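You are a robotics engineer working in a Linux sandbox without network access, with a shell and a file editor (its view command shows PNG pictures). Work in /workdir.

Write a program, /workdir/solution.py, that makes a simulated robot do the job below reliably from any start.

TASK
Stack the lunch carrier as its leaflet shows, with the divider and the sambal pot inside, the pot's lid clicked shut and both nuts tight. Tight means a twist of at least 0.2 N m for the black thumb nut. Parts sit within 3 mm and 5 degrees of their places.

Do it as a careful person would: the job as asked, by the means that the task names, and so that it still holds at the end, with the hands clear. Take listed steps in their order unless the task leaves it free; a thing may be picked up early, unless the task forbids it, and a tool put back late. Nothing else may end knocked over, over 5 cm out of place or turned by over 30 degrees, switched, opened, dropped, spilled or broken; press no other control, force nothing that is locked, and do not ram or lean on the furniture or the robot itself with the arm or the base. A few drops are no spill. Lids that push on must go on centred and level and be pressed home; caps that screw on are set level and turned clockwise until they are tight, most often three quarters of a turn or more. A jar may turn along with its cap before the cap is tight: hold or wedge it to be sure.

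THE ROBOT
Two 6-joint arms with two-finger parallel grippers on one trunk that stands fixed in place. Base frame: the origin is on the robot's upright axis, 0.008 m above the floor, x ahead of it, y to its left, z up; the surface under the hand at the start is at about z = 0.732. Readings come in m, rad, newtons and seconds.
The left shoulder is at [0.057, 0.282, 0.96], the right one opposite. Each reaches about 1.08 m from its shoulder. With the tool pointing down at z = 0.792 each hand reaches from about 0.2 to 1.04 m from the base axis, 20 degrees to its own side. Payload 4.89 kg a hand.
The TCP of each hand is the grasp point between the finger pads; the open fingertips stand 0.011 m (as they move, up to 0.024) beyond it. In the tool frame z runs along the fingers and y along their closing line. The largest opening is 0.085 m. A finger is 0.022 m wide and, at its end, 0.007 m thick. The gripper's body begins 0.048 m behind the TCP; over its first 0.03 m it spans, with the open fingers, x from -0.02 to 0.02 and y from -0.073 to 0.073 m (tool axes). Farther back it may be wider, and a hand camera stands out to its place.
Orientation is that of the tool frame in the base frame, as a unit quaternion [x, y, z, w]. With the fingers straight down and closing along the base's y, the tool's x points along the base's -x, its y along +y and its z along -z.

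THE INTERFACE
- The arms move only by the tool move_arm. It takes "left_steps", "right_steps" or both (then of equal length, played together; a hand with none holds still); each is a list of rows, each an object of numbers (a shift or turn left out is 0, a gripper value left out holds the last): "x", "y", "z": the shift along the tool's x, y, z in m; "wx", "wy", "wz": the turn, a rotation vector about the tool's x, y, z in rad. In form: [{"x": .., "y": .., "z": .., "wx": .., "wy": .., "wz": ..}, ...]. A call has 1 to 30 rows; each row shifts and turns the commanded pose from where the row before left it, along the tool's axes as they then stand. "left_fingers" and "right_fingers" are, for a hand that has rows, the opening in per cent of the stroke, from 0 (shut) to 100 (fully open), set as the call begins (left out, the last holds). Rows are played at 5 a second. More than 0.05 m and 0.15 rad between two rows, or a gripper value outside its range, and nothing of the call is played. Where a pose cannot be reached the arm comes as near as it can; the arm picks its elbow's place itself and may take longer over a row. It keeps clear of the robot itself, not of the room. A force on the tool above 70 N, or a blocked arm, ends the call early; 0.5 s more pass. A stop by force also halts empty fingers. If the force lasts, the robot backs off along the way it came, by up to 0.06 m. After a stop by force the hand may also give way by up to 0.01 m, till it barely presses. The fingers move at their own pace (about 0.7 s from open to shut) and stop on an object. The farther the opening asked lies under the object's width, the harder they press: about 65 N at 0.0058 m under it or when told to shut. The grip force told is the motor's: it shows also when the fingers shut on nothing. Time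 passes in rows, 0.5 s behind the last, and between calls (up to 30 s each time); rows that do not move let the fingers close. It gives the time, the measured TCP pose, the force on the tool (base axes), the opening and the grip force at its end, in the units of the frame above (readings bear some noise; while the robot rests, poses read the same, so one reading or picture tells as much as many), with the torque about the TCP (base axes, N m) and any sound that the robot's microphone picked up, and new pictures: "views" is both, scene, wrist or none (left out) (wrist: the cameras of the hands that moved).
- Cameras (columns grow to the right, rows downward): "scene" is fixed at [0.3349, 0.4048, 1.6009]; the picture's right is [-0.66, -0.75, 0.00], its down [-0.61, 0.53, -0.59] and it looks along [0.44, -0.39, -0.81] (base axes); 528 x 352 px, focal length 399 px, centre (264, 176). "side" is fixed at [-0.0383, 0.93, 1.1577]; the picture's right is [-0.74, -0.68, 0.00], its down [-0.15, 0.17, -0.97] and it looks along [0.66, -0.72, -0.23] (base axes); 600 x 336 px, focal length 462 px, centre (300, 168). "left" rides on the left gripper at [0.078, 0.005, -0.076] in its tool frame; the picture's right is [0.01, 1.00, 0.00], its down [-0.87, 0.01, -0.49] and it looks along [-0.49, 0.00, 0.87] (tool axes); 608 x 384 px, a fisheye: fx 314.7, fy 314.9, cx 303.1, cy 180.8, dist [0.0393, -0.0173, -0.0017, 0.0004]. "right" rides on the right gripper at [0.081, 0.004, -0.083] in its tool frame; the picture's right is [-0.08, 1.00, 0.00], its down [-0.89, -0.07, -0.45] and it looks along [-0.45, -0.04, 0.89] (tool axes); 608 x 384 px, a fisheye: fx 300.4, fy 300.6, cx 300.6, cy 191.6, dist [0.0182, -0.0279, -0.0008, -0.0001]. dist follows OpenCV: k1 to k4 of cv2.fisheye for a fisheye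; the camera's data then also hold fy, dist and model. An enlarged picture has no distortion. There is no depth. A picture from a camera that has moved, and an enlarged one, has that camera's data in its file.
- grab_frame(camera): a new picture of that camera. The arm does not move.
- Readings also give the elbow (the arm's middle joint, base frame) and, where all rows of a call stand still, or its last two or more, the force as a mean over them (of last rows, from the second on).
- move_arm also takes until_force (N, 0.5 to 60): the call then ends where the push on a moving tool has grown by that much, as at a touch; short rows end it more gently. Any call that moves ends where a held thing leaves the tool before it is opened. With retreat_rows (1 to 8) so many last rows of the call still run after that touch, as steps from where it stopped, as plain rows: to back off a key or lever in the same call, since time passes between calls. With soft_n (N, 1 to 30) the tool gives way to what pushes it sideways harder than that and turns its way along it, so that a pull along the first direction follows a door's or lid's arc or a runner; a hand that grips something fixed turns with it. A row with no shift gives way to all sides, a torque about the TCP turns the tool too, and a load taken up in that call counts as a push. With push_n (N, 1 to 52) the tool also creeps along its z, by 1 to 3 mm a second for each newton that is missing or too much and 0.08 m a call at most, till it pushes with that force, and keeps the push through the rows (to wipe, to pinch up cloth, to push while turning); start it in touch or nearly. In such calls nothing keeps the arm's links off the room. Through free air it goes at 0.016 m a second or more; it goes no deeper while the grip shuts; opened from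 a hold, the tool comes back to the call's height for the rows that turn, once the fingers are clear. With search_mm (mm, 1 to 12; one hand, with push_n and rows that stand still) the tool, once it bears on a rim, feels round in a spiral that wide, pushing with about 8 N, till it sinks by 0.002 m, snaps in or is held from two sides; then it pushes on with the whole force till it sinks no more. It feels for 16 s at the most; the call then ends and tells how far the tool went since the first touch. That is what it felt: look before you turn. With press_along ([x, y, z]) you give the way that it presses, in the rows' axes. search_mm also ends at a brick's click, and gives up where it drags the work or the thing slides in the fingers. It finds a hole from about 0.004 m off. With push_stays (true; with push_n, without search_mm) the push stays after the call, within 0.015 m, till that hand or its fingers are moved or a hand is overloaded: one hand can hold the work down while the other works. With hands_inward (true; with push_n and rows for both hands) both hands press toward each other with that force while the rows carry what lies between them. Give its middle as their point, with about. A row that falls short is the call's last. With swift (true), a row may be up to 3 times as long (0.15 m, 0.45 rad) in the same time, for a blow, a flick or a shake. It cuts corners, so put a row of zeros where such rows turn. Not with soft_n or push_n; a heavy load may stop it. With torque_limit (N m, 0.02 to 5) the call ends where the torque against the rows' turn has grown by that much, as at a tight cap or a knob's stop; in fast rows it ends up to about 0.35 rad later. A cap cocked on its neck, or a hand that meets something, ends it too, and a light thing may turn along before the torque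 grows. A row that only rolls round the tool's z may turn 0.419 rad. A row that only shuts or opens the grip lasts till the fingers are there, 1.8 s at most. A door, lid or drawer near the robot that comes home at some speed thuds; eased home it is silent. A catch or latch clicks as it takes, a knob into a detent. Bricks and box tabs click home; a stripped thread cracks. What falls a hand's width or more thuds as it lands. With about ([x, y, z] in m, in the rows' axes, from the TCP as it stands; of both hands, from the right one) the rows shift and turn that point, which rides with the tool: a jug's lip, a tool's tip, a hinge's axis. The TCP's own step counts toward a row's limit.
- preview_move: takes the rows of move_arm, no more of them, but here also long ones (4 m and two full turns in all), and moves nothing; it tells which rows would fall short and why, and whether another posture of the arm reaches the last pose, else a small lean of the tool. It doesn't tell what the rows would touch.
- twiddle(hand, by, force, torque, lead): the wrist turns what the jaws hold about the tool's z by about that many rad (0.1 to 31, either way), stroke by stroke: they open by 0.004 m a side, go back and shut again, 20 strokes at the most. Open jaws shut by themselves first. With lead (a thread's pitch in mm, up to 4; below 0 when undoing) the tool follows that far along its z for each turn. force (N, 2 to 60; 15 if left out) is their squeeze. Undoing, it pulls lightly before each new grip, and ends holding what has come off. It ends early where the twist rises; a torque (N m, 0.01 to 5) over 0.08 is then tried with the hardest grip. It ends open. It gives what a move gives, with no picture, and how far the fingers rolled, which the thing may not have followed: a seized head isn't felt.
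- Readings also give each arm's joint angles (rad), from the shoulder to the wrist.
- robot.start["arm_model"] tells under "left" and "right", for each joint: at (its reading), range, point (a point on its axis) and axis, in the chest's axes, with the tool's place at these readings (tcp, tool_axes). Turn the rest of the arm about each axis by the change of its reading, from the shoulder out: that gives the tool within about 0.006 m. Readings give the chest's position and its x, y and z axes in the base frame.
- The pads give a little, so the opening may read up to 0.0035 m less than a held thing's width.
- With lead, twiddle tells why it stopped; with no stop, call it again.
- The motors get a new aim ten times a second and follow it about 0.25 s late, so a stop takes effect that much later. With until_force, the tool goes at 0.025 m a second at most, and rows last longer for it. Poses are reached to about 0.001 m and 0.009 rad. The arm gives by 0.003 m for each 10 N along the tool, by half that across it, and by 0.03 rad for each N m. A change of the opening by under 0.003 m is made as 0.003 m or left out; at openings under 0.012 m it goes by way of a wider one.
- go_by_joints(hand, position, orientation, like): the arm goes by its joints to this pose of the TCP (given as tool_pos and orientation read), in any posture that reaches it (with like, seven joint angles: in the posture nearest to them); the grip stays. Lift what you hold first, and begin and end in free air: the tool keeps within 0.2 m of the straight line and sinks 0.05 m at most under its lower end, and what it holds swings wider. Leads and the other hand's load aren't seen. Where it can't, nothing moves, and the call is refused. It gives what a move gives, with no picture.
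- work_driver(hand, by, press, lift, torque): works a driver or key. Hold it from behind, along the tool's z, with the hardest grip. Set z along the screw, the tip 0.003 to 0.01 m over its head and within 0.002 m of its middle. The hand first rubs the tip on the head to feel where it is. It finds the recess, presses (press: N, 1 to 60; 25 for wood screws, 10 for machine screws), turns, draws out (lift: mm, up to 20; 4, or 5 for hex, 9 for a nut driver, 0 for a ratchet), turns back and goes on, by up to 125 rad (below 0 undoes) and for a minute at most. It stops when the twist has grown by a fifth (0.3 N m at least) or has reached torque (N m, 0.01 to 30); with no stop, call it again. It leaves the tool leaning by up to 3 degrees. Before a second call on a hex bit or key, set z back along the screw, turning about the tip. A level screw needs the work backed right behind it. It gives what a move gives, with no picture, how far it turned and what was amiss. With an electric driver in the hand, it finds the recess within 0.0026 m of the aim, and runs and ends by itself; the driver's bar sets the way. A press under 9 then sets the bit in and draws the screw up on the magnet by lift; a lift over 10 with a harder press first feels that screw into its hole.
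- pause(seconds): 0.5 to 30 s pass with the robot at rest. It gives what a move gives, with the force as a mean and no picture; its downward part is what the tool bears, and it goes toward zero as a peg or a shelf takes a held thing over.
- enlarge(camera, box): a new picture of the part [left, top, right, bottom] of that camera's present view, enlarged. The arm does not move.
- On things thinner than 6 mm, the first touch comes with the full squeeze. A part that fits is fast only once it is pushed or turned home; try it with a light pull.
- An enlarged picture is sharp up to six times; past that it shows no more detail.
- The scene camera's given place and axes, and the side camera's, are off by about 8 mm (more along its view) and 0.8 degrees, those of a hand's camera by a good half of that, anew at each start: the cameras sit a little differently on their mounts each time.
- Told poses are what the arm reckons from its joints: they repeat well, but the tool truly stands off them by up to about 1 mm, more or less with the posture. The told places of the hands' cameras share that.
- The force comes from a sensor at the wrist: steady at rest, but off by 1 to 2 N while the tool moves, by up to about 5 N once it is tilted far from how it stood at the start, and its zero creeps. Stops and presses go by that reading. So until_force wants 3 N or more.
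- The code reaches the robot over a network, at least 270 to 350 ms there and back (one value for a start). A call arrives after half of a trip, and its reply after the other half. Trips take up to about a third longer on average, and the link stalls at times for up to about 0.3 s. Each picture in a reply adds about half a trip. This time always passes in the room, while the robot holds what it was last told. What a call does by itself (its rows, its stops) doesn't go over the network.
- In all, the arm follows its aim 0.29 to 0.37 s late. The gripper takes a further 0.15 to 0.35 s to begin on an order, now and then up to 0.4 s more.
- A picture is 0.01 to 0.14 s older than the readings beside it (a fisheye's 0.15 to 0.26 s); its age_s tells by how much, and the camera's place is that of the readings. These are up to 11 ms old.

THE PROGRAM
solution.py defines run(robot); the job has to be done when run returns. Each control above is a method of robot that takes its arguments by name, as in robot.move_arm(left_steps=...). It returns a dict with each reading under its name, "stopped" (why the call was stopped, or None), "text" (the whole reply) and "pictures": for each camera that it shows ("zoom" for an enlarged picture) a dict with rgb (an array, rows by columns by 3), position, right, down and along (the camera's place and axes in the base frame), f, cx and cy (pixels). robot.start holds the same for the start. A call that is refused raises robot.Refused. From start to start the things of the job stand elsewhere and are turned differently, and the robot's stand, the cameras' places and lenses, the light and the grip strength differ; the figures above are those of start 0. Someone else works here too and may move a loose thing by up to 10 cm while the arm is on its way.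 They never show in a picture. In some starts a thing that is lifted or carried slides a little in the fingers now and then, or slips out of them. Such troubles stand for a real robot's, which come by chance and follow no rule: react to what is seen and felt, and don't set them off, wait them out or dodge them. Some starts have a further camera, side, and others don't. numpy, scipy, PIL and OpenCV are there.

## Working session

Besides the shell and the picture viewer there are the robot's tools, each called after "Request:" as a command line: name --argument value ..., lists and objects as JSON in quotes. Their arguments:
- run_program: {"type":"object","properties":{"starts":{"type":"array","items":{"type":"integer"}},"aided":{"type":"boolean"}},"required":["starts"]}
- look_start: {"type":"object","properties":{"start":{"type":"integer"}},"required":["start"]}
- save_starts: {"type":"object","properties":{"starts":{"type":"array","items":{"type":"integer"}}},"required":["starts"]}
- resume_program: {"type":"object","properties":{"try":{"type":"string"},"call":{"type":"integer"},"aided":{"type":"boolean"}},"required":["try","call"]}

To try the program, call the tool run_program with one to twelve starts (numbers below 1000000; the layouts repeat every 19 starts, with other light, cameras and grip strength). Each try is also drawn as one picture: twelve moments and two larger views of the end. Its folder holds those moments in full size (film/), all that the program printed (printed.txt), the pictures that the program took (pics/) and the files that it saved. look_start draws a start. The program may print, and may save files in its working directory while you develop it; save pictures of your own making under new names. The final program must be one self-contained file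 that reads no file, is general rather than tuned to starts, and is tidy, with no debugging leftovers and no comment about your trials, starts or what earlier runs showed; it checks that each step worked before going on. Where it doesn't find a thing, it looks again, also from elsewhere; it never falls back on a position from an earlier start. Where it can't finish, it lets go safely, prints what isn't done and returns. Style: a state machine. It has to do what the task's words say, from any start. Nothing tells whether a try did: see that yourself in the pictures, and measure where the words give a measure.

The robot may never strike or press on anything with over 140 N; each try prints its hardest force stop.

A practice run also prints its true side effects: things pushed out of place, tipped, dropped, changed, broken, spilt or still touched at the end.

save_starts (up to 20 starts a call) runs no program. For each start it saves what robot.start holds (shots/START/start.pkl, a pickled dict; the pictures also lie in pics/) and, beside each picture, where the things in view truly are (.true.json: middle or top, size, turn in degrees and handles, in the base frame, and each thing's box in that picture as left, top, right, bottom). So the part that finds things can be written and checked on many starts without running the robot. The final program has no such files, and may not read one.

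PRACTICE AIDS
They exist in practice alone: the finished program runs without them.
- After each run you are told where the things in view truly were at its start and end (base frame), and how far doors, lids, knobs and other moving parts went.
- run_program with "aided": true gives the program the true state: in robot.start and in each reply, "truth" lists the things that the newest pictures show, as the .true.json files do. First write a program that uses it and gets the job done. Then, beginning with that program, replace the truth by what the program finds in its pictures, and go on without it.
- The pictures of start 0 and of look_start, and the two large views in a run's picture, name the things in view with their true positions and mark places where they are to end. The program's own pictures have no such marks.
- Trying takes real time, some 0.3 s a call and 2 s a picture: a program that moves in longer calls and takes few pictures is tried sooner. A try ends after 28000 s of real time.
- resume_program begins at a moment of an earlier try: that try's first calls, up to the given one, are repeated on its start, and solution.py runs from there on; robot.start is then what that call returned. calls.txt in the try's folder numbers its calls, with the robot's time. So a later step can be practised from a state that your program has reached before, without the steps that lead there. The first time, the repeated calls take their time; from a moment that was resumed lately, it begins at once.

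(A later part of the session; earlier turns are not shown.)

```bash
cd /workdir && cat src/10_geom.py src/20_solids.py src/22_hand_shape.py
```

```text
"""Stacks the lunch carrier as its leaflet shows.

Every part is known as a few simple solids. The hand cameras find a part by its colours and measure it by fitting
those solids to the edges in their pictures: on the table, in the fingers, and in its place on the carrier.
`Job` is the state machine that takes the parts one after the other.
"""
from collections import Counter
from copy import copy
from dataclasses import dataclass, field
from enum import Enum, auto
from functools import cached_property

import cv2
import numpy as np
from scipy.optimize import least_squares
from scipy.spatial.transform import Rotation

MM = 0.001
X, Y, Z = np.eye(3)


# ---------------------------------------------------------------- geometry

def unit(v):
    v = np.asarray(v, float)
    return v / np.maximum(np.linalg.norm(v, axis=-1, keepdims=True), 1e-12)


def wrap(angle, period=2 * np.pi):
    return (angle + period / 2) % period - period / 2


def frame(position=(0, 0, 0), rotation=np.eye(3)):
    """A pose as a 4 x 4 matrix."""
    pose = np.eye(4)
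    pose[:3, :3] = rotation
    pose[:3, 3] = position
    return pose


def turn(rotvec):
    return frame(rotation=Rotation.from_rotvec(rotvec).as_matrix())


def twist(six):
    """The pose for a shift (first three) and a rotation vector (last three)."""
    return frame(six[:3]) @ turn(six[3:6])


def inverse(pose):
    return frame(-pose[:3, :3].T @ pose[:3, 3], pose[:3, :3].T)


def apply(pose, points):
    return np.asarray(points, float) @ pose[:3, :3].T + pose[:3, 3]


def shifted(pose, by):
    return frame(by) @ pose


def at_height(pose, z):
    return shifted(pose, (z - pose[2, 3]) * Z)


def rotvec_of(pose):
    return Rotation.from_matrix(pose[:3, :3]).as_rotvec()


def yaw_of(pose):
    return np.arctan2(pose[1, 0], pose[0, 0])


def tilt_of(pose):
    return np.arccos(np.clip(pose[2, 2], -1, 1))


def upright(position, yaw=0.0):
    return frame(position) @ turn(yaw * Z)


def gap(a, b):
    """Distance and angle between two poses."""
    return np.linalg.norm(a[:3, 3] - b[:3, 3]), np.linalg.norm(rotvec_of(inverse(a) @ b))


def hand_pose(position, yaw=0.0, lean=0.0):
    """Fingers down; at yaw 0 the camera is on the robot's side, and a lean tips the fingers away from it."""
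    return upright(position, yaw) @ turn((np.pi - lean) * Y)


def hand_yaw(pose):
    return np.arctan2(-pose[0, 1], pose[1, 1])


def between(start, goal, stride):
    """Hand poses from start to goal; the wrist unwinds rather than taking the shorter way round."""
    way = goal[:3, 3] - start[:3, 3]
    spin = (hand_yaw(goal) - hand_yaw(start)) * Z
    lean = rotvec_of(inverse(turn(spin) @ start) @ goal)
    count = 1 + int(max(np.linalg.norm(way) / stride, (abs(spin[2]) + np.linalg.norm(lean)) / 0.145))
    return [frame(start[:3, 3] + share * way, (turn(share * spin) @ start @ turn(share * lean))[:3, :3])
            for share in np.linspace(0, 1, count + 1)]


def circle_of(centre, radius, count=12):
    angles = np.arange(count) * 2 * np.pi / count
    return np.asarray(centre) + radius * np.column_stack([np.cos(angles), np.sin(angles), 0 * angles])


# ---------------------------------------------------------------- pictures

class View:
    """A picture with its camera. `mount` is the measured error of the camera's told place."""

    def __init__(self, picture, mount=np.eye(4)):
        self.rgb = np.ascontiguousarray(picture["rgb"])
        axes = np.column_stack([picture["right"], picture["down"], picture["along"]])
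        self.told = frame(picture["position"], Rotation.from_matrix(axes).as_matrix())
        self.pose = self.told @ mount
        self.focal = np.array([picture["f"], picture.get("fy", picture["f"])])
        self.dist = picture["dist"] if picture.get("model") == "fisheye" else None
        self.centre = np.array([picture["cx"], picture["cy"]]) - (0.0 if self.dist is None else 0.5)
        self.size = np.array(self.rgb.shape[1::-1])
        self.free = np.ones(self.rgb.shape[:2], np.uint8)
        self.screens = []
        self._lab = None
        self.number = picture.get("number")  #DEV

    @property
    def eye(self):
        return self.pose[:3, 3]

    @property
    def lab(self):
        if self._lab is None:
            smooth = cv2.GaussianBlur(self.rgb.astype(np.float32) / 255, (0, 0), 0.7)
            self._lab = cv2.cvtColor(smooth, cv2.COLOR_RGB2Lab)
        return self._lab

    def _bend(self, angle):
        return 1 + sum(k * angle ** (2 * i + 2) for i, k in enumerate(self.dist))

    def project(self, points, pose=None):
        local = apply(inverse(self.pose if pose is None else pose), points)
        if self.dist is None:
            return self.centre + self.focal * local[..., :2] / np.maximum(local[..., 2:], 1e-3)
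        radius = np.maximum(np.linalg.norm(local[..., :2], axis=-1, keepdims=True), 1e-9)
        angle = np.minimum(np.arctan2(radius, local[..., 2:]), 1.45)
        return self.centre + self.focal * local[..., :2] / radius * angle * self._bend(angle)

    def local_rays(self, pixels):
        flat = (np.asarray(pixels, float) - self.centre) / self.focal
        radius = np.maximum(np.linalg.norm(flat, axis=-1, keepdims=True), 1e-9)
        angle = np.arctan(radius)
        if self.dist is not None:
            for _ in range(8):
                angle = np.minimum(radius / self._bend(angle), 1.45)
        return np.concatenate([flat / radius * np.sin(angle), np.cos(angle)], axis=-1)

    def rays(self, pixels):
        return self.local_rays(pixels) @ self.pose[:3, :3].T

    def on_level(self, pixels, z):
        rays = self.rays(pixels)
        return self.eye + rays * (z - self.eye[2]) / rays[..., 2:]

    def shows(self, pixels, margin=3):
        inside = np.all((pixels >= margin) & (pixels <= self.size - 1 - margin), axis=-1)
        whole = np.clip(np.rint(pixels), 0, self.size - 1).astype(int)
        return inside & (self.free[whole[..., 1], whole[..., 0]] > 0)

    def sample(self, pixels, image=None):
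        """Colours (Lab, unless another image is given) at an array of pixels."""
        image = self.lab if image is None else image
        grid = np.asarray(pixels, np.float32).reshape(-1, pixels.shape[-2], 2)
        values = cv2.remap(image, grid, None, cv2.INTER_LINEAR, borderMode=cv2.BORDER_REPLICATE)
        return values.reshape(pixels.shape[:-1] + image.shape[2:])

    def hide(self, corners):
        """Marks as unusable what lies behind the convex body with these corners."""
        pixels = np.clip(self.project(corners), -20000, 20000).astype(np.int32)
        cv2.fillConvexPoly(self.free, cv2.convexHull(pixels), 0)


# ---------------------------------------------------------------- solids (sizes in mm)

class Solid:
    """A piece of a part. Its edges are rows of point, tangent and weight."""

    def __init__(self, at=(0, 0, 0), rotvec=(0, 0, 0), spacing=3.0):
        self.pose = frame(at) @ turn(rotvec)
        self.back = inverse(self.pose)
        self.spacing = spacing

    def line(self, start, end, weight):
        start, end = np.asarray(start, float), np.asarray(end, float)
        count = max(1, round(np.linalg.norm(end - start) / self.spacing))
        share = (np.arange(count)[:, None] + 0.5) / count
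        return np.hstack([start + share * (end - start), np.tile([*unit(end - start), weight], (count, 1))])

    def edges(self, eye):
        rows = np.vstack([np.zeros((0, 7))] + self.own_edges(apply(self.back, eye)))
        rows = rows[rows[:, 6] > 0]
        return np.hstack([apply(self.pose, rows[:, :3]), rows[:, 3:6] @ self.pose[:3, :3].T, rows[:, 6:]])

    def covers(self, points, eye):
        points = apply(self.back, points)
        return self.own_covers(points, unit(apply(self.back, eye) - points))

    def corners(self):
        return apply(self.pose, self.own_corners())

    def cloud(self):
        return apply(self.pose, self.own_cloud())

    def moved(self, by):
        solid = copy(self)
        solid.pose = shifted(self.pose, by)
        solid.back = inverse(solid.pose)
        return solid


class Turned(Solid):
    """A body of revolution; its profile is rows of radius, height and the weight of that circle."""

    def __init__(self, profile, flank=1.0, **placing):
        super().__init__(**placing)
        self.profile, self.flank = np.array(profile, float), flank
        self.circles = [self.circle(*row) for row in self.profile if row[0] > 0]

    def circle(self, radius, z, weight):
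        count = max(12, 4 * round(np.pi * radius / 2 / self.spacing))
        angle = (np.arange(count) + 0.5) * 2 * np.pi / count
        cos, sin, one = np.cos(angle), np.sin(angle), np.ones(count)
        return np.column_stack([radius * cos, radius * sin, z * one, -sin, cos, 0 * one, weight * one])

    def own_edges(self, eye):
        rows = list(self.circles)
        away, bearing = np.hypot(eye[0], eye[1]), np.arctan2(eye[1], eye[0])
        for (r0, z0, _), (r1, z1, _) in zip(self.profile, self.profile[1:]):
            if r0 == r1 and z1 - z0 > 4 and away > 1.3 * r0:
                for angle in bearing + np.array([-1, 1]) * np.arccos(r0 / away):
                    foot = [r0 * np.cos(angle), r0 * np.sin(angle)]
                    rows.append(self.line(foot + [z0], foot + [z1], self.flank))
        return rows

    def own_covers(self, points, rays):
        hit = np.zeros(len(points), bool)
        for (r0, z0, _), (r1, z1, _) in zip(self.profile, self.profile[1:]):
            if z0 == z1:
                way = (z0 - points[:, 2]) / (rays[:, 2] + 1e-12)
                radius = np.linalg.norm(points[:, :2] + way[:, None] * rays[:, :2], axis=1)
                hit |= (way > 0.2) & ((radius - r0) * (radius - r1) <= 0)
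                continue
            slope = (r1 - r0) / (z1 - z0)
            here, growth = r0 + slope * (points[:, 2] - z0), slope * rays[:, 2]
            a = np.sum(rays[:, :2] ** 2, axis=1) - growth ** 2 + 1e-12
            b = np.sum(rays[:, :2] * points[:, :2], axis=1) - here * growth
            root = b ** 2 - a * (np.sum(points[:, :2] ** 2, axis=1) - here ** 2)
            for sign in (-1, 1):
                way = (sign * np.sqrt(np.abs(root)) - b) / a
                z = points[:, 2] + way * rays[:, 2]
                hit |= (root > 0) & (way > 0.2) & ((z - z0) * (z - z1) <= 0)
        return hit

    def own_corners(self):
        radius, heights = self.profile[:, 0].max(), self.profile[:, 1]
        return np.vstack([circle_of(z * Z, radius, 16) for z in (heights.min(), heights.max())])

    def own_cloud(self):
        outline = self.profile[:, :2]
        rings = [np.linspace(a, b, 2 + int(np.linalg.norm(b - a) / 8))[1:] for a, b in zip(outline, outline[1:])]
        return np.vstack([circle_of(z * Z, radius, 6 + int(radius)) for radius, z in np.vstack([outline[:1]] + rings)])


class Block(Solid):
    """A box; its edges are its own twelve, or the lines (start, end, weight) that are given."""

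    def __init__(self, low, high, weight=1.0, lines=None, **placing):
        super().__init__(**placing)
        self.low, self.high = np.minimum(low, high), np.maximum(low, high)
        if lines is None:
            corners = self.own_corners()
            lines = [(a, b, weight) for i, a in enumerate(corners) for b in corners[:i] if np.sum(a != b) == 1]
        self.lines = [self.line(*line) for line in lines]

    def own_edges(self, eye):
        return self.lines

    def own_covers(self, points, rays):
        ways = (np.array([self.low, self.high])[:, None] - points) / (rays + 1e-12)
        return ways.max(axis=0).min(axis=1) > np.maximum(ways.min(axis=0).max(axis=1), 0) + 0.2

    def own_corners(self):
        return np.array([np.where([i & 1, i & 2, i & 4], self.high, self.low) for i in range(8)], float)

    def own_cloud(self):
        axes = [np.linspace(low, high, 2 + int((high - low) / 7)) for low, high in zip(self.low, self.high)]
        return np.stack(np.meshgrid(*axes), axis=-1).reshape(-1, 3)


class Body:
    """Solids at a pose, and the factor by which they are larger than their drawn sizes."""

    def __init__(self, solids, pose, scale=1.0):
        self.solids, self.pose, self.scale = solids, pose, scale
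        self.match = 0.0

    @property
    def position(self):
        return self.pose[:3, 3]

    def point(self, local):
        return apply(self.pose, np.asarray(local, float) * MM * self.scale)

    def local(self, points):
        return apply(inverse(self.pose), points) / (MM * self.scale)

    def corners(self):
        return self.point(np.vstack([solid.corners() for solid in self.solids]))

    def cloud(self):
        return self.point(np.vstack([solid.cloud() for solid in self.solids]))

    def at(self, pose):
        return Body(self.solids, pose, self.scale)

    def covers(self, points, eye):
        points, eye = self.local(points), self.local(eye)
        return np.any([solid.covers(points, eye) for solid in self.solids], axis=0)

    def outline(self, view):
        """The edges that a view can see: points in space, their pixels, normals in the picture and weights."""
        rows = np.vstack([solid.edges(self.local(view.eye)) for solid in self.solids])
        points = self.point(rows[:, :3])
        pixels = view.project(points)
        seen = view.shows(pixels)
        for body in [self] + view.screens:
            seen &= ~body.covers(points, view.eye)
        along = unit(view.project(self.point(rows[:, :3] + 0.1 * rows[:, 3:6])) - pixels)
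        return points[seen], pixels[seen], (along[:, ::-1] * [1, -1])[seen], rows[seen, 6]


# ---------------------------------------------------------------- fitting solids to pictures

def edge_marks(view, pixels, normals, reach, keep=5):
    """The strongest colour edges within `reach` pixels along each normal: their offsets and strengths."""
    step = max(0.75, reach / 22)
    offsets = np.arange(-np.ceil(reach / step) - 2, np.ceil(reach / step) + 3) * step
    line = pixels[:, None] + offsets[:, None] * normals[:, None]
    along = (normals[:, ::-1] * [1, -1])[:, None]
    colours = np.mean([view.sample(line + k * along) for k in (-2.4, -1.2, 0, 1.2, 2.4)], axis=0)
    change = np.linalg.norm(colours[:, 2:] - colours[:, :-2], axis=2) / (0.4 + colours[:, 1:-1, 0] / 80)
    left, middle, right = change[:, :-2], change[:, 1:-1], change[:, 2:]
    peak = np.where((middle > left) & (middle >= right) & view.shows(line[:, 2:-2], 1), middle, 0)
    place = offsets[2:-2] + step * np.clip((right - left) / (2 * (2 * middle - left - right) + 1e-9), -0.5, 0.5)
    best = np.argsort(-peak, axis=1)[:, :keep]
    peak = np.maximum(np.take_along_axis(peak, best, 1) - 1.0, 0)
    return np.take_along_axis(place, best, 1), peak / (peak + 4.0)


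def edge_equations(body, views, reach):
    """Per edge point: how it moves with the pose, the scale and each view's drift, and the edges near it (m)."""
    slopes, offsets, strengths, weights, grain = [], [], [], [], []
    for index, view in enumerate(views):
        points, pixels, normals, weight = body.outline(view)
        if len(points) < 8:
            continue
        push = np.column_stack([np.sum((view.project(points + 1e-4 * axis) - pixels) * normals, axis=1) / 1e-4
                                for axis in body.pose[:3, :3].T])
        pixel = 1 / np.linalg.norm(push, axis=1)
        push, lever = unit(push), apply(inverse(body.pose), points)
        drift = np.zeros((len(points), 2 * len(views)))
        drift[:, 2 * index:2 * index + 2] = normals
        offset, strength = edge_marks(view, pixels, normals, max(reach / np.median(pixel), 3))
        slopes.append(np.column_stack([push, np.cross(lever, push), np.sum(lever * push, axis=1), drift]))
        offsets.append(offset * pixel[:, None])
        strengths.append(strength)
        weights.append(weight)
        grain.append(pixel)
    return [np.concatenate(rows) for rows in (slopes, offsets, strengths, weights, grain)] if slopes else None


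def fit(guess, views, spread, reach=4 * MM, drift=0.15 * MM):
    """The body near `guess` whose edges lie best on those in the views.

    `spread` tells how far it may be expected to shift, turn (its own axes) and grow; `match` of the result is
    the share of its edges that were found."""
    body = guess.at(guess.pose)
    stiffness = 1 / (np.r_[spread, np.full(2 * len(views), drift)] + 1e-7) ** 2
    state = np.zeros(len(stiffness))
    for width in np.geomspace(reach, 0.7 * MM, 4):
        equations = edge_equations(body, views, width + 0.5 * MM)
        if equations is None:
            body.match = 0.0
            break
        slopes, offsets, strengths, weights, grain = equations
        finest = np.maximum(0.5 * grain, 0.15 * MM)
        move = np.r_[np.zeros(7), state[7:]]
        state[7:] = 0
        for share in (0.7, 0.6, 0.5, 0.4, 0.33, 0.27, 0.22):
            blur = np.maximum(share * width, finest)
            pull = strengths * np.exp(-0.5 * ((offsets - (slopes @ move)[:, None]) / blur[:, None]) ** 2)
            total = pull.sum(axis=1) + 1e-9
            trust = weights * total / (total + 0.3) / (2 * blur) ** 2
            move = np.linalg.solve((slopes.T * trust) @ slopes + np.diag(stiffness),
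                                   (slopes.T * trust) @ (np.sum(pull * offsets, axis=1) / total) - stiffness * state)
        state += move
        body.pose, body.scale = body.pose @ twist(move), body.scale * (1 + move[6])
        near = np.exp(-0.5 * ((offsets - (slopes @ move)[:, None]) / (1.5 * finest[:, None])) ** 2)
        body.match = np.average(np.max(near * np.minimum(2 * strengths, 1), axis=1), weights=weights)
    return body


def leeway(shift, rise, tilt, yaw, growth=0.0):
    """A `spread` for fit: shift and rise in mm, tilt and yaw in rad."""
    return np.array([shift * MM, shift * MM, rise * MM, tilt, tilt, yaw, growth])



def best_of(bodies):
    return max(bodies, key=lambda body: body.match)


def polish(body, views, spread, hop=1.3 * MM):
    """Fits from several places close by, since parallel edges can be taken for each other."""
    hops = [np.zeros(3)] + [sign * hop * axis for axis in (X, Y, 1.5 * Z) for sign in (-1, 1)]
    return best_of(fit(body.at(body.pose @ frame(by)), views, spread, 1.15 * hop, 0.25 * MM)
                   for by in hops if np.all(np.abs(by) <= 2 * spread[:3]))


def screened(views, bodies):
    """The same views, knowing that these bodies stand in the way."""
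    copies = [copy(view) for view in views]
    for view in copies:
        view.screens = view.screens + list(bodies)
    return copies


# ---------------------------------------------------------------- the gripper's shape (tool axes)

FULL_OPENING = 0.0855


def fingertip(opening):
    """How far the fingertips stand beyond the TCP at this opening."""
    return np.sqrt(0.05715 ** 2 - (opening / 2 - 0.0055) ** 2) - 0.0324


def open_pads():
    """The pads of the open gripper, with the edges that its own camera sees."""
    tip, solids = fingertip(FULL_OPENING) / MM, []
    heel = tip - 37.5
    for side in (-1, 1):
        face, seam, back = side * (FULL_OPENING / 2 / MM + np.array([0, 1.37, 6.6]))
        lines = [((x, y, heel + 1), (x, y, tip - 6), 1) for x, y in ((11, seam), (11, back), (-11, face))]
        lines += [((-6, face, tip), (6, face, tip), 2), ((11, seam, heel), (11, back, heel), 3),
                  ((9.58, seam, tip - 1.42), (9.58, back, tip - 1.42), 3)]
        solids.append(Block((-11, face, heel), (11, back, tip - 8), lines=lines, spacing=1.0))
    return solids


def finger_blocks(opening):
    tip, face = fingertip(opening) / MM, opening / 2 / MM
    blocks = [Block((-38, -45, -48), (38, 45, -70))]
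    for side in (-1, 1):
        blocks += [Block((-11.8, side * (face - 0.6), tip + 0.6), (11.8, side * (face + 8.5), tip - 40)),
                   Block((-10, side * (face + 7), tip - 8), (10, side * (face + 17), tip - 40)),
                   Block((-15, side * (face + 1), tip - 37), (17, side * (face + 26), tip - 50)),
                   Block((-20, side * min(face, 18), tip - 46), (21, side * max(face + 34, 45), -65))]
    return blocks


def hand_blocks(opening):
    """Boxes round the fingers, the knuckles, the wrist and the camera."""
    return finger_blocks(opening) + [Block((-20, -73, -48), (20, 73, -115)), Block((-40, -42, -70), (40, 42, -240)),
                                     Block((38, -24, -68), (105, 28, -135))]


def hide_gripper(view, tool, opening):
    """Marks the parts of a picture that the camera's own gripper covers."""
    for block in finger_blocks(opening):
        view.hide(apply(tool, block.corners() * MM))
```

```bash
cd /workdir && cat src/30_parts.py src/35_find.py; cat dev/harness.py dev/build.py dev/lg dev/show.py dev/ed.py
```

```text
# ---------------------------------------------------------------- the parts (mm, origin under the middle)

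ROD_X, ROD_TOP, BASE_HEIGHT, TIN_HEIGHT, FOOT, FLOOR, PLATE = 75.05, 184.0, 55.0, 58.0, 5.0, 8.0, 3.0
STOREY = TIN_HEIGHT - FOOT
POT_HEIGHT, POT_SHOULDER, CAP_HEIGHT, NUT_HEIGHT, DIVIDER_HEIGHT, GRIP_Z = 31.0, 24.0, 12.0, 15.0, 42.8, 45.8

# Colour measures as weights of log red, green and blue; their differences ignore exposure and colour cast.
DARK, PALE, REDDISH, GREENISH, WHITISH = (-1, 0, 0), (-1, 0, 1), (1, -1, 0), (-1, 1, 0), (-0.7, 0, 1)


@dataclass(eq=False)
class Part:
    """What a part looks like and how it can be held."""
    name: str
    core: list                                  # its solids, but for the ears
    cues: list                                  # colour measure, a clear difference, pairs of points (more, less)
    ears: list = field(default_factory=list)    # the solids that show how a round core is turned
    oblong: bool = False
    hues: tuple = None                          # the range of its enamel's hue
    faintest: float = 0.4                       # the least fit of its cues that is worth a closer look
    holds: list = field(default_factory=list)   # middle of the grip, the hand's yaw, and a cost
    width: float = 0.0                          # between the pads
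    squeeze: float = np.inf                     # by how much the opening asked may lie under that
    depth: float = 0.0                          # how far the fingertips go past the middle of the grip

    @property
    def solids(self):
        return self.core + self.ears

    @property
    def height(self):
        return max(solid.corners()[:, 2].max() for solid in self.core)

    @property
    def is_round(self):
        return not (self.oblong or self.ears)


def bowl(height, foot):
    under = [(0, 0, 0)] + ([(58.5, 0, 0.3), (58.5, foot, 0)] if foot else [])
    return Turned(under + [(62, foot, 0.3), (62, height - 2.1, 0), (63.45, height - 2.1, 1), (63.45, height, 1),
                           (59.8, height, 1), (59.8, height - 2.1, 1), (60, height - 2.1, 0), (60, foot + 3, 0),
                           (0, foot + 3, 0)], flank=0.5, spacing=4)


def eyelets(top, bore, radius, neck, root):
    solids, low = [], top - 2.9
    for side in (-1, 1):
        joint = side * (ROD_X - np.sqrt(radius ** 2 - neck ** 2))
        lines = [((side * root, y, z), (joint, y, z), 1) for y in (-neck, neck) for z in (low, top)]
        solids += [Turned([(bore, low, 0.6), (radius, low, 0.6), (radius, top, 1), (bore, top, 1.5), (bore, low, 0)],
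                          at=(side * ROD_X, 0, 0), spacing=1.5),
                   Block((side * root, -neck, low), (side * (ROD_X - bore - 1), neck, top + 0.3), lines=lines,
                         spacing=2)]
    return solids


def ring(more, more_z, less, less_z, count=16):
    """Pairs of points on two circles round the upright axis."""
    return list(zip(circle_of(more_z * Z, more, count), circle_of(less_z * Z, less, count)))


def all_round(z, cost=lambda yaw: 0.0):
    return [(z * Z, yaw, cost(yaw)) for yaw in np.radians(np.arange(0, 360, 15))]


ROD_TIPS = [Turned([(2.95, 166.4, 0), (2.95, ROD_TOP - 1.5, 1), (1.97, ROD_TOP, 1), (0, ROD_TOP, 0)],
                   at=(side * ROD_X, 0, 0), spacing=1) for side in (-1, 1)]
RODS = ROD_TIPS + [solid for side in (-1, 1) for solid in (
    Turned([(2.95, 27, 0), (2.95, 166.4, 0.3)], at=(side * ROD_X, 0, 0)),
    Block((side * 62, -5.9, 22), (side * 81, 5.9, 27), 0.6))]
POT_SEAT = Turned([(25.5, FLOOR + 0.3, 0.3), (25.5, 15, 0.5), (21.8, 15, 0.5), (21.8, FLOOR + 0.3, 0.3)])
RIM_CUES = [(DARK, 0.3, ring(61.6, 57, 56, 57, 32)), (DARK, 0.15, ring(61.6, 57, 67, 57, 32))]
TIN = dict(cues=RIM_CUES, faintest=0.2, ears=eyelets(43.9, 4.0, 9.5, 6.0, 62.0), width=3.6, depth=11,
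           holds=[(apply(turn(yaw * Z), (0, side * 61.4, 47)), yaw, abs(np.sin(yaw))) for side in (-1, 1)
                  for yaw in np.radians([0, 15, -15, 30, -30, 180, 195, 165, 210, 150])])

GREEN_TIN = Part("green tin", [bowl(BASE_HEIGHT, 0)], RIM_CUES, ears=RODS, hues=(100, 180), faintest=0.2)
YELLOW_TIN = Part("yellow tin", [bowl(TIN_HEIGHT, FOOT), POT_SEAT], hues=(54, 100), **TIN)
RED_TIN = Part("red tin", [bowl(TIN_HEIGHT, FOOT)], hues=(0, 54), **TIN)
DIVIDER = Part(
    "divider",
    [Block((-1.55, -57.6, 0), (1.55, 57.6, DIVIDER_HEIGHT), spacing=2),
     Block((0, 0, 1), (0, 0, 1), lines=[((-1, y, 0), (1, y, 0), 3) for y in (-57.6, 57.6)], spacing=0.5)],
    [(PALE, 0.8, [((0, y, 40), (x, y, 40)) for x in (-40, 40) for y in range(-50, 51, 25)]),
     (PALE, 0.8, [((0, side * 52, z), (0, side * 65, z)) for side in (-1, 1) for z in (6, 22, 40)]),
     ((0, -1, 1), 0.3, [((0, y, z), (0, np.sign(y) * 70, z)) for y in (-40, -15, 15, 40) for z in (22, 40)])],
    oblong=True, width=3.1, depth=9,
    holds=[((0, y, 33.8), side * np.pi / 2, abs(y) / 200) for y in (0, -15, 15, -30, 30) for side in (-1, 1)])
POT = Part(
    "sambal pot",
    [Turned([(0, 0, 0), (19.5, 0, 0), (21, 1.5, 1), (21, POT_SHOULDER, 1), (18.55, POT_SHOULDER, 0.3), (18.55, 30, 1),
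             (17.6, POT_HEIGHT, 0.5), (15.9, POT_HEIGHT, 1), (15.9, 28.1, 1), (0, 28.1, 0)], spacing=2)],
    [(PALE, 0.4, ring(18, 29, 9, 29) + ring(18, 29, 13, 29)), (WHITISH, 0.25, ring(18, 29, 32, 15)),
     (REDDISH, 0.2, ring(4, 29, 18, 29))],
    holds=all_round(18), width=42, squeeze=2.5, depth=6.5)
ORANGE_LID = Part(
    "orange lid",
    [Turned([(0, 0, 0), (22.45, 0, 1), (22.45, 10.45, 1), (20.95, CAP_HEIGHT, 1), (0, CAP_HEIGHT, 0)], spacing=1.5)],
    [((1, 0, 0), 0.08, ring(18, 11, 28, 6) + ring(19, 6, 25, 6)), ((2, -1, 0), 0.15, ring(8, 11, 29, 6)),
     ((1, -0.75, 0), 0.06, ring(18, 11, 27, 6) + ring(13, 11, 34, 6))],
    holds=all_round(7.5), width=44.9, squeeze=2.5, depth=4.5)
GREEN_LID = Part(
    "green lid",
    [Turned([(0, 0, 0), (58.5, 0, 0.1), (58.5, FOOT, 0), (63.4, FOOT, 1), (63.4, 6.9, 1), (62.6, 7.7, 0), (0, 7.7, 0)],
            spacing=4),
     Turned([(10.5, 8, 1), (10.5, 24.55, 0.5), (9.1, 26, 1), (0, 26, 0)], spacing=1.5)],
    [(GREENISH, 0.3, ring(58, 7, 69, 7, 24) + ring(40, 7, 72, 7)), (DARK, 0.5, ring(5, 22, 70, 7)),
     ((0, -1, 0), 0.5, ring(5, 22, 25, 7))],
    ears=eyelets(8.0, 3.75, 9.5, 6.2, 63.4), holds=all_round(18, lambda yaw: 0.25 * abs(np.cos(yaw))), width=21, depth=7)
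HANDLE = Part(
    "handle",
    eyelets(PLATE, 3.7, 11.5, 10.9, 35.8) + [
        Block((-33, -10.7, 0), (-35.8, 10.7, 55)), Block((33, -10.7, 0), (35.8, 10.7, 55)),
        Turned([(8.7, -32.9, 1), (8.7, 32.9, 1)], at=(0, 0, GRIP_Z), rotvec=np.pi / 2 * Y)],
    [(PALE, 0.25, [((side * x, y * 7, 3), (side * x, y * 16, 3)) for x in (50, 60, 69, 78) for y in (-1, 1)]
      + [((side * 83, 0, 3), (side * 92, 0, 3))] * 2) for side in (-1, 1)]
    + [((0.5, -1, -0.5), 0.4, [((x, 0, 48), (x, y, 48)) for x in range(-26, 27, 13) for y in (-17, 17)])],
    oblong=True, holds=[(GRIP_Z * Z, yaw, 0.0) for yaw in (0, np.pi)], width=17.4, depth=12)
NUT = Part(
    "thumb nut",
    [Turned([(0, 0, 0), (9, 0, 0.2), (9, 5, 0), (13.6, 5, 1), (13.6, 13.4, 1), (12.2, NUT_HEIGHT, 1),
             (0, NUT_HEIGHT, 0)], spacing=1.5), Turned([(3.2, NUT_HEIGHT, 1.5)], spacing=0.5)],
    [(DARK, 0.6, ring(8, 14, 24, 8) + ring(10, 8, 19, 8)), (PALE, 0.25, ring(8, 14, 26, 8)),
     (REDDISH, 0.08, ring(25, 8, 8, 14))],
    holds=all_round(10.5), width=26.8, depth=4)
LARGE_FIRST = [YELLOW_TIN, RED_TIN, GREEN_LID, HANDLE, DIVIDER, POT, ORANGE_LID, NUT]


@dataclass(eq=False)
class Step:
    """One picture of the leaflet."""
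    part: Part
    hand: str
    seat: np.ndarray        # where the part belongs, from under the middle of the green tin
    entry: float            # the height over its seat at which it meets what takes it
    host: list              # the solids that take it
    proud: float = 0.0      # how far over its seat it rests until it is pressed or screwed home

    @cached_property
    def solids(self):
        return [solid.moved(self.seat) for solid in self.part.solids]


def leaflet():
    first, second, third = (BASE_HEIGHT - FOOT + index * STOREY for index in range(3))
    top = third + FOOT + PLATE
    yellow = Step(YELLOW_TIN, "left", first * Z, ROD_TOP - 41 - first, GREEN_TIN.solids)
    pot = Step(POT, "right", (first + FLOOR) * Z, 7, yellow.solids)
    steps = [Step(DIVIDER, "right", PLATE * Z, BASE_HEIGHT - PLATE, GREEN_TIN.solids), yellow, pot,
             Step(ORANGE_LID, "right", pot.seat + POT_SHOULDER * Z, POT_HEIGHT - POT_SHOULDER, pot.solids, 4),
             Step(RED_TIN, "left", second * Z, ROD_TOP - 41 - second, GREEN_TIN.solids),
             Step(GREEN_LID, "right", third * Z, ROD_TOP - FOOT - third, RODS),
             Step(HANDLE, "right", top * Z, ROD_TOP - top, RODS)]
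    thread = ROD_TOP - top - PLATE
    return steps + [Step(NUT, "right", tip.pose[:3, 3] + (top + PLATE) * Z, thread, [tip], thread) for tip in ROD_TIPS]

# ---------------------------------------------------------------- finding parts

def cue_scores(cues, views, low, high, base, scale, yaws, step=2 * MM):
    """How well the cues fit for a part that stands at height `base`, over a grid of places and for each yaw."""
    rim = 54
    shape = np.ceil((np.asarray(high) - low)[1::-1] / step).astype(int)
    levels = {}
    for z in {point[2] for _, _, pairs in cues for pair in pairs for point in pair}:
        level = Level(np.asarray(low) - rim * step, np.asarray(high) + (rim + 1) * step, base + z * MM * scale, step)
        levels[z] = [level.picture(view, np.log(cv2.GaussianBlur(view.rgb.astype(np.float32), (0, 0), 0.6) + 12))
                     for view in views]
    scores = np.zeros((len(cues), len(yaws), *shape), np.float32)
    for score, (colour, clear, pairs) in zip(scores, cues):
        layers = {z: np.array([np.where(valid, logs @ np.float32(colour) / clear, np.nan) for logs, valid in levels[z]])
                  for z in {point[2] for pair in pairs for point in pair}}
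        for index, yaw in enumerate(yaws):
            total, count = np.zeros((2, *shape), np.float32)
            for pair in pairs:
                cells = rim + np.rint(apply(turn(yaw * Z), pair) * MM * scale / step).astype(int)
                more, less = (layers[point[2]][:, j:j + shape[0], i:i + shape[1]]
                              for point, (i, j, _) in zip(pair, cells))
                difference = more - less
                count += np.sum(difference == difference, axis=0, dtype=np.float32)
                total += np.minimum(np.fmax(difference + 0.5, 0), 1.5).sum(axis=0)
            score[index] = (total - 0.5 * count) / (np.maximum(count, 0.8 * len(pairs)) + 0.05 * len(pairs) * len(views))
    return (scores.mean(axis=0) + scores.min(axis=0)) / 2


def spot(part, views, low, high, bases, scales, count):
    """The likeliest places of a part within a rectangle, best first; `match` is how well its cues fit there."""
    yaws = np.radians(np.arange(0, 180, 5)) if part.oblong else [0.0]
    trials = [(base, scale) for base in bases for scale in scales]
    maps, turns = [], []
    for base, scale in trials:
        scores = cue_scores(part.cues, views, low, high, base, scale, yaws)
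        scores = np.array([cv2.GaussianBlur(score, (0, 0), 0.7) for score in scores])
        maps.append(scores.max(axis=0))
        turns.append(scores.argmax(axis=0))
    maps, found = np.array(maps), []
    apart = 10 if part is NUT else 20
    for _ in range(count):
        trial, j, i = np.unravel_index(np.argmax(maps), maps.shape)
        base, scale = trials[trial]
        place = (low[0] + 2 * MM * i, low[1] + 2 * MM * j, base)
        found.append(Body(part.solids, upright(place, yaws[turns[trial][j, i]]), scale))
        found[-1].match = float(maps[trial, j, i])
        maps[:, max(0, j - apart):j + apart, max(0, i - apart):i + apart] = -1
    return found


def likeness(part, body, views):
    """How well a part's colour cues fit where its edges were found."""
    middle = body.point(0.8 * part.height * Z)
    return spot(part, views, middle[:2] - 6 * MM, middle[:2] + 7 * MM, [body.position[2]], [body.scale], 1)[0].match


def has_colour(part, tin, views):
    """Whether the enamel on a tin's wall has the hue (degrees, in Lab) of that part; true of all but tins."""
    if part.hues is None:
        return True
    angles, heights = np.meshgrid(np.radians(np.arange(0, 360, 3)), np.arange(14, 48, 3))
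    points = tin.point(np.column_stack([62.3 * np.cos(angles.ravel()), 62.3 * np.sin(angles.ravel()), heights.ravel()]))
    outward = unit((points - tin.position) * [1, 1, 0])
    total = np.zeros(2)
    for view in views:
        pixels = view.project(points)
        facing = np.sum(outward * unit(view.eye - points), axis=1)
        tint = view.sample(pixels)[:, 1:]
        total += (np.maximum(facing - 0.1, 0) * view.shows(pixels) * np.linalg.norm(tint, axis=1)) @ tint
    return part.hues[0] < np.degrees(np.arctan2(total[1], total[0])) <= part.hues[1]


def find_yaw(body, ears, views):
    """The turns about its own axis at which a round part's eyelets or rods show best."""
    yaws, scores = np.radians(np.arange(0, 180, 1.5)), []
    for yaw in yaws:
        equations = edge_equations(Body(ears, body.pose @ turn(yaw * Z), body.scale), views, 1.3 * MM)
        if equations is None:
            scores.append(0.0)
            continue
        _, _, strengths, weights, _ = equations
        scores.append(np.sum(strengths.max(axis=1) * weights) / (np.sum(weights) + 30))
    scores = np.array(scores)
    peaks = np.flatnonzero((scores >= np.roll(scores, 1)) & (scores >= np.roll(scores, -1)))
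    return yaws[peaks[np.argsort(-scores[peaks])[:6]]]


def locate(part, guess, views, growth=0.0):
    """Measures a part that stands, level or a little tilted, within about a centimetre of the guess."""
    pose, top = guess.pose, frame(part.height * MM * guess.scale * Z)
    rough = leeway(6, 8, 0.25 if part is POT else 0.08, 0.08, growth)
    sight = unit(np.mean([view.eye for view in views], axis=0) - guess.position)
    starts = [shifted(pose, by * MM * sight) for by in (0, -8, 8)]
    starts += [pose @ top @ turn(0.9 * rough[3] * axis) @ inverse(top) for axis in (X, -X, Y, -Y)]
    body = best_of(fit(Body(part.core, start, guess.scale), views, rough, 7 * MM, 0.3 * MM) for start in starts)
    if part.ears:
        behind = screened(views, [body])
        ears = best_of(fit(Body(part.ears, body.pose @ turn(yaw * Z), body.scale), behind,
                           leeway(0.4, 0.4, 0.004, 0.03), 2 * MM) for yaw in find_yaw(body, part.ears, behind))
        body = Body(part.solids, body.pose @ turn(yaw_of(inverse(body.pose) @ ears.pose) * Z), body.scale)
    body = polish(body, views, leeway(2, 2, 0.05, 0.03, growth))
    level = upright((body.pose @ top)[:3, 3], yaw_of(body.pose)) @ inverse(top)
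    level = polish(body.at(level), views, leeway(2, 2, 0, 0.03, growth))
    return level if tilt_of(body.pose) < 0.03 or level.match > body.match - 0.04 else body


# ================= dev harness
import pickle, base64, time, traceback
np.set_printoptions(precision=2, suppress=True, linewidth=220)
LOG = open('log.txt', 'w'); NOTES = []; STATES = {}
def six(T): return np.r_[T[:3, 3], rotvec_of(T)] * 1e3
def fmt(a): return f'{a:.2f}' if isinstance(a, (float, np.floating)) else str(a)
def log(*a): LOG.write(f'[{SPY.n} {SPY.t:.0f}s] ' + ' '.join(map(fmt, a)) + '\n'); LOG.flush()
def note(tag, body, views, twist_of=None, **kw):
    if twist_of is not None: kw['d'] = six(twist_of)
    NOTES.append(dict(tag=tag, call=SPY.n, pose=body.pose, scale=body.scale, match=body.match, step=len(JOB.scene.done),
                      views=[(v.number, v.pose, getattr(v, 'record', None), body.outline(v)[1].astype(np.float32)) for v in views]))
    log(f'N{len(NOTES) - 1}', tag, 'm', float(body.match), body.position * 1e3, 'yaw', np.degrees(yaw_of(body.pose)), 'tilt', np.degrees(tilt_of(body.pose)), f'sc {body.scale:.4f}' if tag == 'carrier' else '', *[f'{k}={fmt(v)}' for k, v in kw.items()])
class Spy:
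    def __init__(s, robot): s.r = robot; s.start = dict(robot.start); s.Refused = robot.Refused; s.n = 0; s.t = 0; s.pics = {}
    def __getattr__(s, name):
        def call(**kw):
            s.n += 1
            try: o = getattr(s.r, name)(**kw)
            except s.Refused as e: log('REFUSED', name, e); raise
            s.t = o.get('time', s.t)
            for p in (o.get('pictures') or {}).values(): p['number'] = s.n
            if name not in ('enlarge', 'grab_frame'):
                hs = [h for h in ('left', 'right') if h + '_steps' in kw or kw.get('hand') == h]
                extra = {k: v for k, v in o.items() if not k.startswith(('left', 'right', 'chest')) and k not in ('text', 'time', 'pictures', 'truth') and v}
                log('   .', name, {k: (len(v) if k.endswith('steps') else round(v, 2) if isinstance(v, float) else v) for k, v in kw.items()},
                    *[f"{np.array(o[h + '_tool_pos']) * 1e3} F{o[h + '_force']} T{o[h + '_wrist_torque']} o{o[h + '_opening'] * 1e3:.1f} g{o[h + '_grasp_force']}" for h in hs if h + '_force' in o], extra or '')
                TEXT.write(f"--- {s.n}\n{o['text']}\n"); TEXT.flush()
            if o.get('truth'): TRUTH[s.n] = o['truth']
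            return o
        return call
TEXT = open('text.txt', 'w'); TRUTH = {}
def snapshot(job, state):
    sc = job.scene; B = lambda b: None if b is None else (b.pose, b.scale, b.match)
    return dict(state=state.name, done=len(sc.done), carrier=B(sc.carrier), seat=job.seat, seats=[s.seat for s in sc.done + sc.to_do],
                guesses={p.name: [B(b) for b in bs] for p, bs in sc.guesses.items()},
                hands={n: dict(mount=h.mount, bracket=h.bracket, load=B(h.load), lens={k: v for k, v in h.lens.items() if k != 'rgb'}) for n, h in job.hands.items()},
                arm_model=SPY.start['arm_model'])
def enter(job, state):
    log('=====', state.name, job.scene.to_do[0].part.name if job.scene.to_do else '', f'cpu {time.process_time():.0f}')
    STATES.setdefault(SPY.n, snapshot(job, state))
    if STOP and STOP(job, state): raise StopIteration
def restore(S):
    SPY.start['arm_model'] = S['arm_model']
    SPY.start.update({k: v for k, v in SPY.pause(seconds=0.5).items() if k != 'pictures'})
    SPY.start['pictures'] = {n: dict(h['lens'], rgb=np.zeros((384, 608, 3), np.uint8)) for n, h in S['hands'].items()}
    job = Job(SPY); sc = job.scene; steps = sorted(sc.to_do, key=lambda s: min(range(9), key=lambda i: np.linalg.norm(S['seats'][i] - s.seat)))
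    sc.done, sc.to_do = steps[:S['done']], steps[S['done']:]
    def B(solids, b):
        if b is None: return None
        r = Body(solids, b[0], b[1]); r.match = b[2]; return r
    sc.carrier = B(GREEN_TIN.solids, S['carrier']); job.seat = S['seat']
    sc.guesses = {p: [B(p.solids, b) for b in S['guesses'].get(p.name, [])] for p in LARGE_FIRST}
    for n, h in S['hands'].items():
        H = job.hands[n]; H.mount, H.bracket = h['mount'], h['bracket']; H.load = B(job.step.part.solids, h['load']) if h['load'] else None
    if sc.to_do and sc.guesses[job.step.part]: job.target = sc.guesses[job.step.part][0]
    return job, State[S['state']]
RESUME = None; STOP = None; EXPERIMENT = None
def run(robot):
    global SPY, JOB
    SPY = Spy(robot)
    try:
        if RESUME:
            SPY.n = RESUME[0]; JOB, state = restore(pickle.loads(base64.b64decode(RESUME[1])))
        else: JOB, state = Job(SPY), State.CALIBRATE
        EXPERIMENT(JOB, state) if EXPERIMENT else JOB.run(state)
    except StopIteration: pass
    except Exception: log(traceback.format_exc()); print(traceback.format_exc()[-500:])
    finally: pickle.dump(dict(notes=NOTES, states=STATES, truth=TRUTH), open('dev.pkl', 'wb'))
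"""build.py final | build.py dev [extra.py] [resume RUNDIR CALL]"""
import sys,glob,pickle,base64
a=sys.argv[1:];s=''.join(open(f).read() for f in sorted(glob.glob('/workdir/src/*.py')))
if a[0]=='final': s=''.join(l for l in s.splitlines(True) if '#DEV' not in l)
else:
    s+=open('/workdir/dev/harness.py').read()
    for f in a:
        if f.endswith('.py'): s+=open(f).read()
    if 'resume' in a:
        d,c=a[a.index('resume')+1:][:2]; S=pickle.load(open(f'/workdir/runs/{d}/dev.pkl','rb'))['states'][int(c)]
        s+=f'\nRESUME=({c},{base64.b64encode(pickle.dumps(S))!r})\n'; print(S['state'],S['done'])
compile(s,'s','exec');open('/workdir/solution.py','w').write(s);print(len(s.splitlines()),'lines')
#!/bin/bash
# lg RUN START 'from-regex' ['to-regex'] [grep]
f=$(ls -d /workdir/runs/$(printf %03d $1)_*start$2)/log.txt
sed -n "/$3/,/${4:-ZZZZ}/p" $f | grep -E "${5:-.}" | sed -E "s/move_arm //; s/_steps//; s/'(left|right)_fingers'/f/; s/the force on the tool[^\"']*//; s/ +/ /g; s/[',]//g; s/\[ /[/g; s/ \]/]/g" | cut -c1-${W:-170}
"""show.py out size cols RUN:N[.v] ... overlays of notes"""
import sys,pickle,glob,cv2,numpy as np
sys.path.insert(0,'/workdir/dev');from mont import mont;from runs import *
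size,cols=int(sys.argv[1]),int(sys.argv[2]);ims=[];L=[]
for a in sys.argv[3:]:
    if ':' in a: run,a=a.split(':'); run=rundir(run); N=pickle.load(open(run+'/dev.pkl','rb'))['notes']
    full=a.endswith('f');a=a.rstrip('f');n=N[int(a.split('.')[0])]
    for i,(num,pose,rec,px) in enumerate(n['views']):
        if '.' in a and str(i) not in a.split('.')[1]: continue
        im=cv2.imread(picfile(run,num));im=(255*(im/255)**.75).astype(np.uint8)
        lo,hi=(px.min(0)-15,px.max(0)+15) if len(px) and not full else (np.zeros(2),np.array([608,608.]))
        k=size/max(hi-lo);im=cv2.warpAffine(im,np.array([[k,0,-k*lo[0]],[0,k,-k*lo[1]]],float),(size,size),flags=cv2.INTER_CUBIC)
        for p in (px-lo)*k: cv2.circle(im,(int(p[0]*16),int(p[1]*16)),11,(0,255,0),-1,cv2.LINE_AA,4)
        ims.append(im);L.append(f"{a} {n['tag']} {n['match']:.2f}")
mont(ims,'/tmp/v/a.png',cols,size,labels=L)
def ed(f,*pairs):
    import glob
    p=glob.glob(f'/workdir/src/{f}*')[0] if f[0].isdigit() else '/workdir/'+f; s=open(p).read()
    for a,b in zip(pairs[::2],pairs[1::2]):
        if '…' in a:
            x,y=a.split('…'); assert s.count(x)==1,(s.count(x),x); i=s.index(x); j=s.index(y,i+len(x)) if y else len(s); s=s[:i]+b+s[j:]
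        else: assert s.count(a)==1,(s.count(a),a); s=s.replace(a,b)
    open(p,'w').write(s)
```

```bash
cd /workdir && ls runs | tail -12 && W=220 dev/lg 10 10 'FIND_PART thumb' | head -70
```

```text
006_start35
006_start36
006_start37
007_start0
008_start10
008_start17
008_start3
009_start0
010_start10
010_start17
010_start18
010_start3
[252 470s] ===== FIND_PART thumb nut cpu 56
[253 474s] . {right: 1 f: 49.12} [841.8 -100.2 1027.2] F[-0.3 -0.2 0.8] T[0.03 -0.04 0.0] o41.2 g0.0 
[254 477s] . {right: 9} [804.8 -307.9 884.8] F[-0.7 0.3 0.6] T[-0.04 -0.09 0.02] o41.2 g0.1 
[256 480s] . {right: 5} [804.2 -422.7 885.4] F[-0.7 -0.6 0.8] T[0.08 -0.08 0.02] o41.2 g0.0 
[257 480s] N80 part m 0.77 [800.29 -364.19 751.92] yaw -0.01 tilt 0.00 likeness=0.94
[257 480s] ===== PICK thumb nut cpu 56
[258 483s] . {right: 4} [800.5 -363.5 828.] F[0.1 0.1 0.0] T[-0.01 0.01 0.02] o41.2 g0.1 
[259 483s] N81 near m 0.75 [800.46 -364.14 752.01] yaw -0.01 tilt 0.00 cost=0.15 moved=[0.17 0.05 0.09]
[260 486s] . {right: 10 until_force: 4.0} [800. -364.1 783.2] F[-0.4 0.1 0.8] T[-0.01 -0.06 0.03] o41.2 g0.0 
[261 488s] . {right: 1 f: 0.0} [800.1 -364.2 782.8] F[-0.2 0.1 0.8] T[-0.02 -0.03 0.03] o27.9 g53.0 
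[262 490s] . {right: 7} [799.7 -364.2 827.8] F[0.2 -0.6 -0.1] T[0.1 0.04 -0.01] o27.9 g52.4 
[263 490s] N82 load m 0.49 [799.92 -364.38 796.19] yaw -0.01 tilt 0.21 d=[0.11 -0.13 0.82 3.55 0.87 0.03]
[263 490s] SETBACK the thumb nut isnt in the fingers
[263 490s] ===== GIVE_UP thumb nut cpu 57
```

```bash
cd /workdir && cat dev/lib.py dev/runs.py dev/mont.py dev/t_plan.py; ls runs/010_*start10/ runs/010_*start10/film
```

```text
import sys,glob,pickle,json,time
sys.path.insert(0,'/workdir/dev')
from mont import mont
for _f in sorted(glob.glob('/workdir/src/*.py')): exec(compile(open(_f).read(),_f,'exec'))
np.set_printoptions(precision=2,suppress=True,linewidth=200)
def six(T): return np.r_[T[:3,3],rotvec_of(T)]*1e3
STARTS=[0]+list(range(20,38))
def data(s): return pickle.load(open(glob.glob(f'/workdir/runs/00[56]_start{s}/data.pkl')[0],'rb'))
def mkview(d,M=np.eye(4),hide=True):
    v=View(d['pic'],M)
    if hide: hide_gripper(v,d['tool'],d['opening'])
    return v
def draw(view,bodies,crop=True,gamma=.7,size=608,pad=15,mask=False):
    im=(255*(view.rgb[...,::-1]/255)**gamma).astype(np.uint8)
    if mask: im[view.free==0,2]=160
    P=[b.outline(view)[1] for b in bodies]; lo=np.zeros(2);hi=view.size-1.
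    if crop and sum(map(len,P)): A=np.vstack(P);lo=A.min(0)-pad;hi=A.max(0)+pad
    k=size/max(hi-lo)
    im=cv2.warpAffine(im,np.array([[k,0,-k*lo[0]],[0,k,-k*lo[1]]]),(size,size),flags=cv2.INTER_CUBIC)
    for px,c in zip(P,[(0,255,0),(255,0,255),(0,0,255),(255,255,0)]*5):
        for p in (px-lo)*k: cv2.circle(im,(int(p[0]*16),int(p[1]*16)),10,c,-1,cv2.LINE_AA,4)
    return im
def sharp(b,views,w=.2e-3):
    e=edge_equations(b,views,1e-3)
    if e is None: return 0
    return np.average(np.max(e[2]*np.exp(-.5*(e[1]/np.maximum(w,.5*e[4][:,None]))**2),1),weights=e[3])
def learn(dims,make,items,keys,steps=(.4,.25,.12),reach=1.2e-3,drift=.15e-3):
    """items: [body,views,spread,arg]; coordinate search of dims with refits"""
    def score(keep=False):
        t=0
        for it in items:
            b=fit(Body(make(*it[3:]),it[0].pose,it[0].scale),it[1],it[2],reach,drift); t+=b.match
            if keep: it[0]=b
        return t/len(items)
    best=score(True)
    for st in steps:
        for k in keys:
            v=dims[k]; f={0:score()}
            for i in (-1,1): dims[k]=v+i*st; f[i]=score()
            while True:
                i=max(f,key=f.get)
                if (i-1 in f and i+1 in f) or abs(i)>5: break
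                j=i+np.sign(i); dims[k]=v+j*st; f[j]=score()
            d=(f[i+1]-f[i-1])/(2*(2*f[i]-f[i-1]-f[i+1])+1e-9) if abs(i)<=5 else 0
            dims[k]=round(float(v+(i+d)*st),2); best=score(True)
        print(round(best,3),{k:dims[k] for k in keys},flush=True)
def true_scale(T): return (T['red tin']['size'][0]+T['carrying handle']['size'][0]+sum(T['lid board']['size'][:2])+T['green tin']['size'][0]+T['green tin']['size'][2])/1.258
def true_pose(T,n): return upright([*T[n]['centre'][:2],T[n]['foot_top_z'][0]+(.005 if T[n]['tilt'] else 0)],np.radians(T[n]['yaw']))
from runs import *
def log(*a,**k): pass
note=log
def noteviews(run,n):
    V=[]
    for num,pose,rec,_ in n['views']:
        f=picfile(run,num);p=json.load(open(f[:-3]+'json'));p['rgb']=cv2.imread(f)[...,::-1]
        v=View(p);v.pose=pose;hide_gripper(v,rec[1],rec[2]);v.tool=rec[1];v.opening=rec[2];V.append(v)
    return V
import glob,pickle,json,cv2,os
def rundir(r): return glob.glob(f'/workdir/runs/{int(r.split("_")[0]):03d}_*start{r.split("_")[1]}')[0] if '_' in r else glob.glob(f'/workdir/runs/{int(r):03d}_*')[0]
def picfile(run,num):
    calls=[int(l.split()[0]) for l in open(run+'/calls.txt') if l.split()[-1] in('enlarge','grab_frame')]
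    files=sorted((f for f in glob.glob(run+'/pics/*.png') if '/000_' not in f),key=lambda f:int(os.path.basename(f).split('_')[0]))
    return files[calls.index(num)-len(calls)]
def devdata(run): return pickle.load(open(run+'/dev.pkl','rb'))
import sys,cv2,numpy as np
def mont(ims,out,cols=3,w=500,h=None,labels=None):
    L=[]
    for i,im in enumerate(ims):
        if isinstance(im,str): im=cv2.imread(im)
        if h is None: h=int(w*im.shape[0]/im.shape[1])
        s=min(w/im.shape[1],h/im.shape[0]); r=cv2.resize(im,None,fx=s,fy=s,interpolation=cv2.INTER_AREA if s<1 else cv2.INTER_CUBIC)[:h,:w]
        t=np.zeros((h,w,3),np.uint8); t[:r.shape[0],:r.shape[1]]=r
        if labels: cv2.putText(t,str(labels[i]),(3,14),0,0.5,(0,0,0),3);cv2.putText(t,str(labels[i]),(3,14),0,0.5,(0,255,255),1)
        L.append(t)
    while len(L)%cols: L.append(np.zeros_like(L[0]))
    cv2.imwrite(out,np.vstack([np.hstack(L[i:i+cols]) for i in range(0,len(L),cols)]))
if __name__=='__main__':
    mont(sys.argv[4:],sys.argv[1],int(sys.argv[2]),int(sys.argv[3]),labels=[a.split('/')[-1] for a in sys.argv[4:]])
exec(open('/workdir/dev/lib.py').read())
TT=json.load(open('dev/truth.json'));NM=['blue divider','yellow tin','sambal pot','orange lid','red tin','green lid','carrying handle','nut0','nut1']
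class R: start=pickle.load(open('shots/0/start.pkl','rb'))
H={n:Hand(R,n) for n in('left','right')}
for L in list(TT)[int(sys.argv[1])::2]:
    T=TT[L];sc=true_scale(T);car=Body(GREEN_TIN.solids,true_pose(T,'green tin'),sc);S=leaflet()
    B=[Body(s.part.solids,true_pose(T,n),sc) for s,n in zip(S,NM)];line=f'{L:>2} {car.position[:2]}';t=time.time()
    for i,s in enumerate(S):
        cloud=np.vstack([Body(GREEN_TIN.solids+[x for d in S[:i] for x in d.solids],car.pose,sc).cloud()]+[b.cloud() for b in B[i+1:]])
        c,tool=best_grip(H[s.hand],s,B[i],car,cloud)
        line+=f' |{c:.1f}'+('' if tool is None else f' y{hand_yaw(tool):.1f}'+(f' l{np.pi-tilt_of(tool):.2f}' if tool[2,2]>-.999 else ''))
    print(line,round(time.time()-t))
runs/010_start10/:
calls.txt
dev.pkl
film
film.png
log.txt
pics
printed.txt
solution.py
text.txt

runs/010_start10/film:
00_0s.png
01_26s.png
02_52s.png
03_81s.png
04_112s.png
05_138s.png
06_179s.png
07_225s.png
08_282s.png
09_333s.png
10_413s.png
11_491s.png
```

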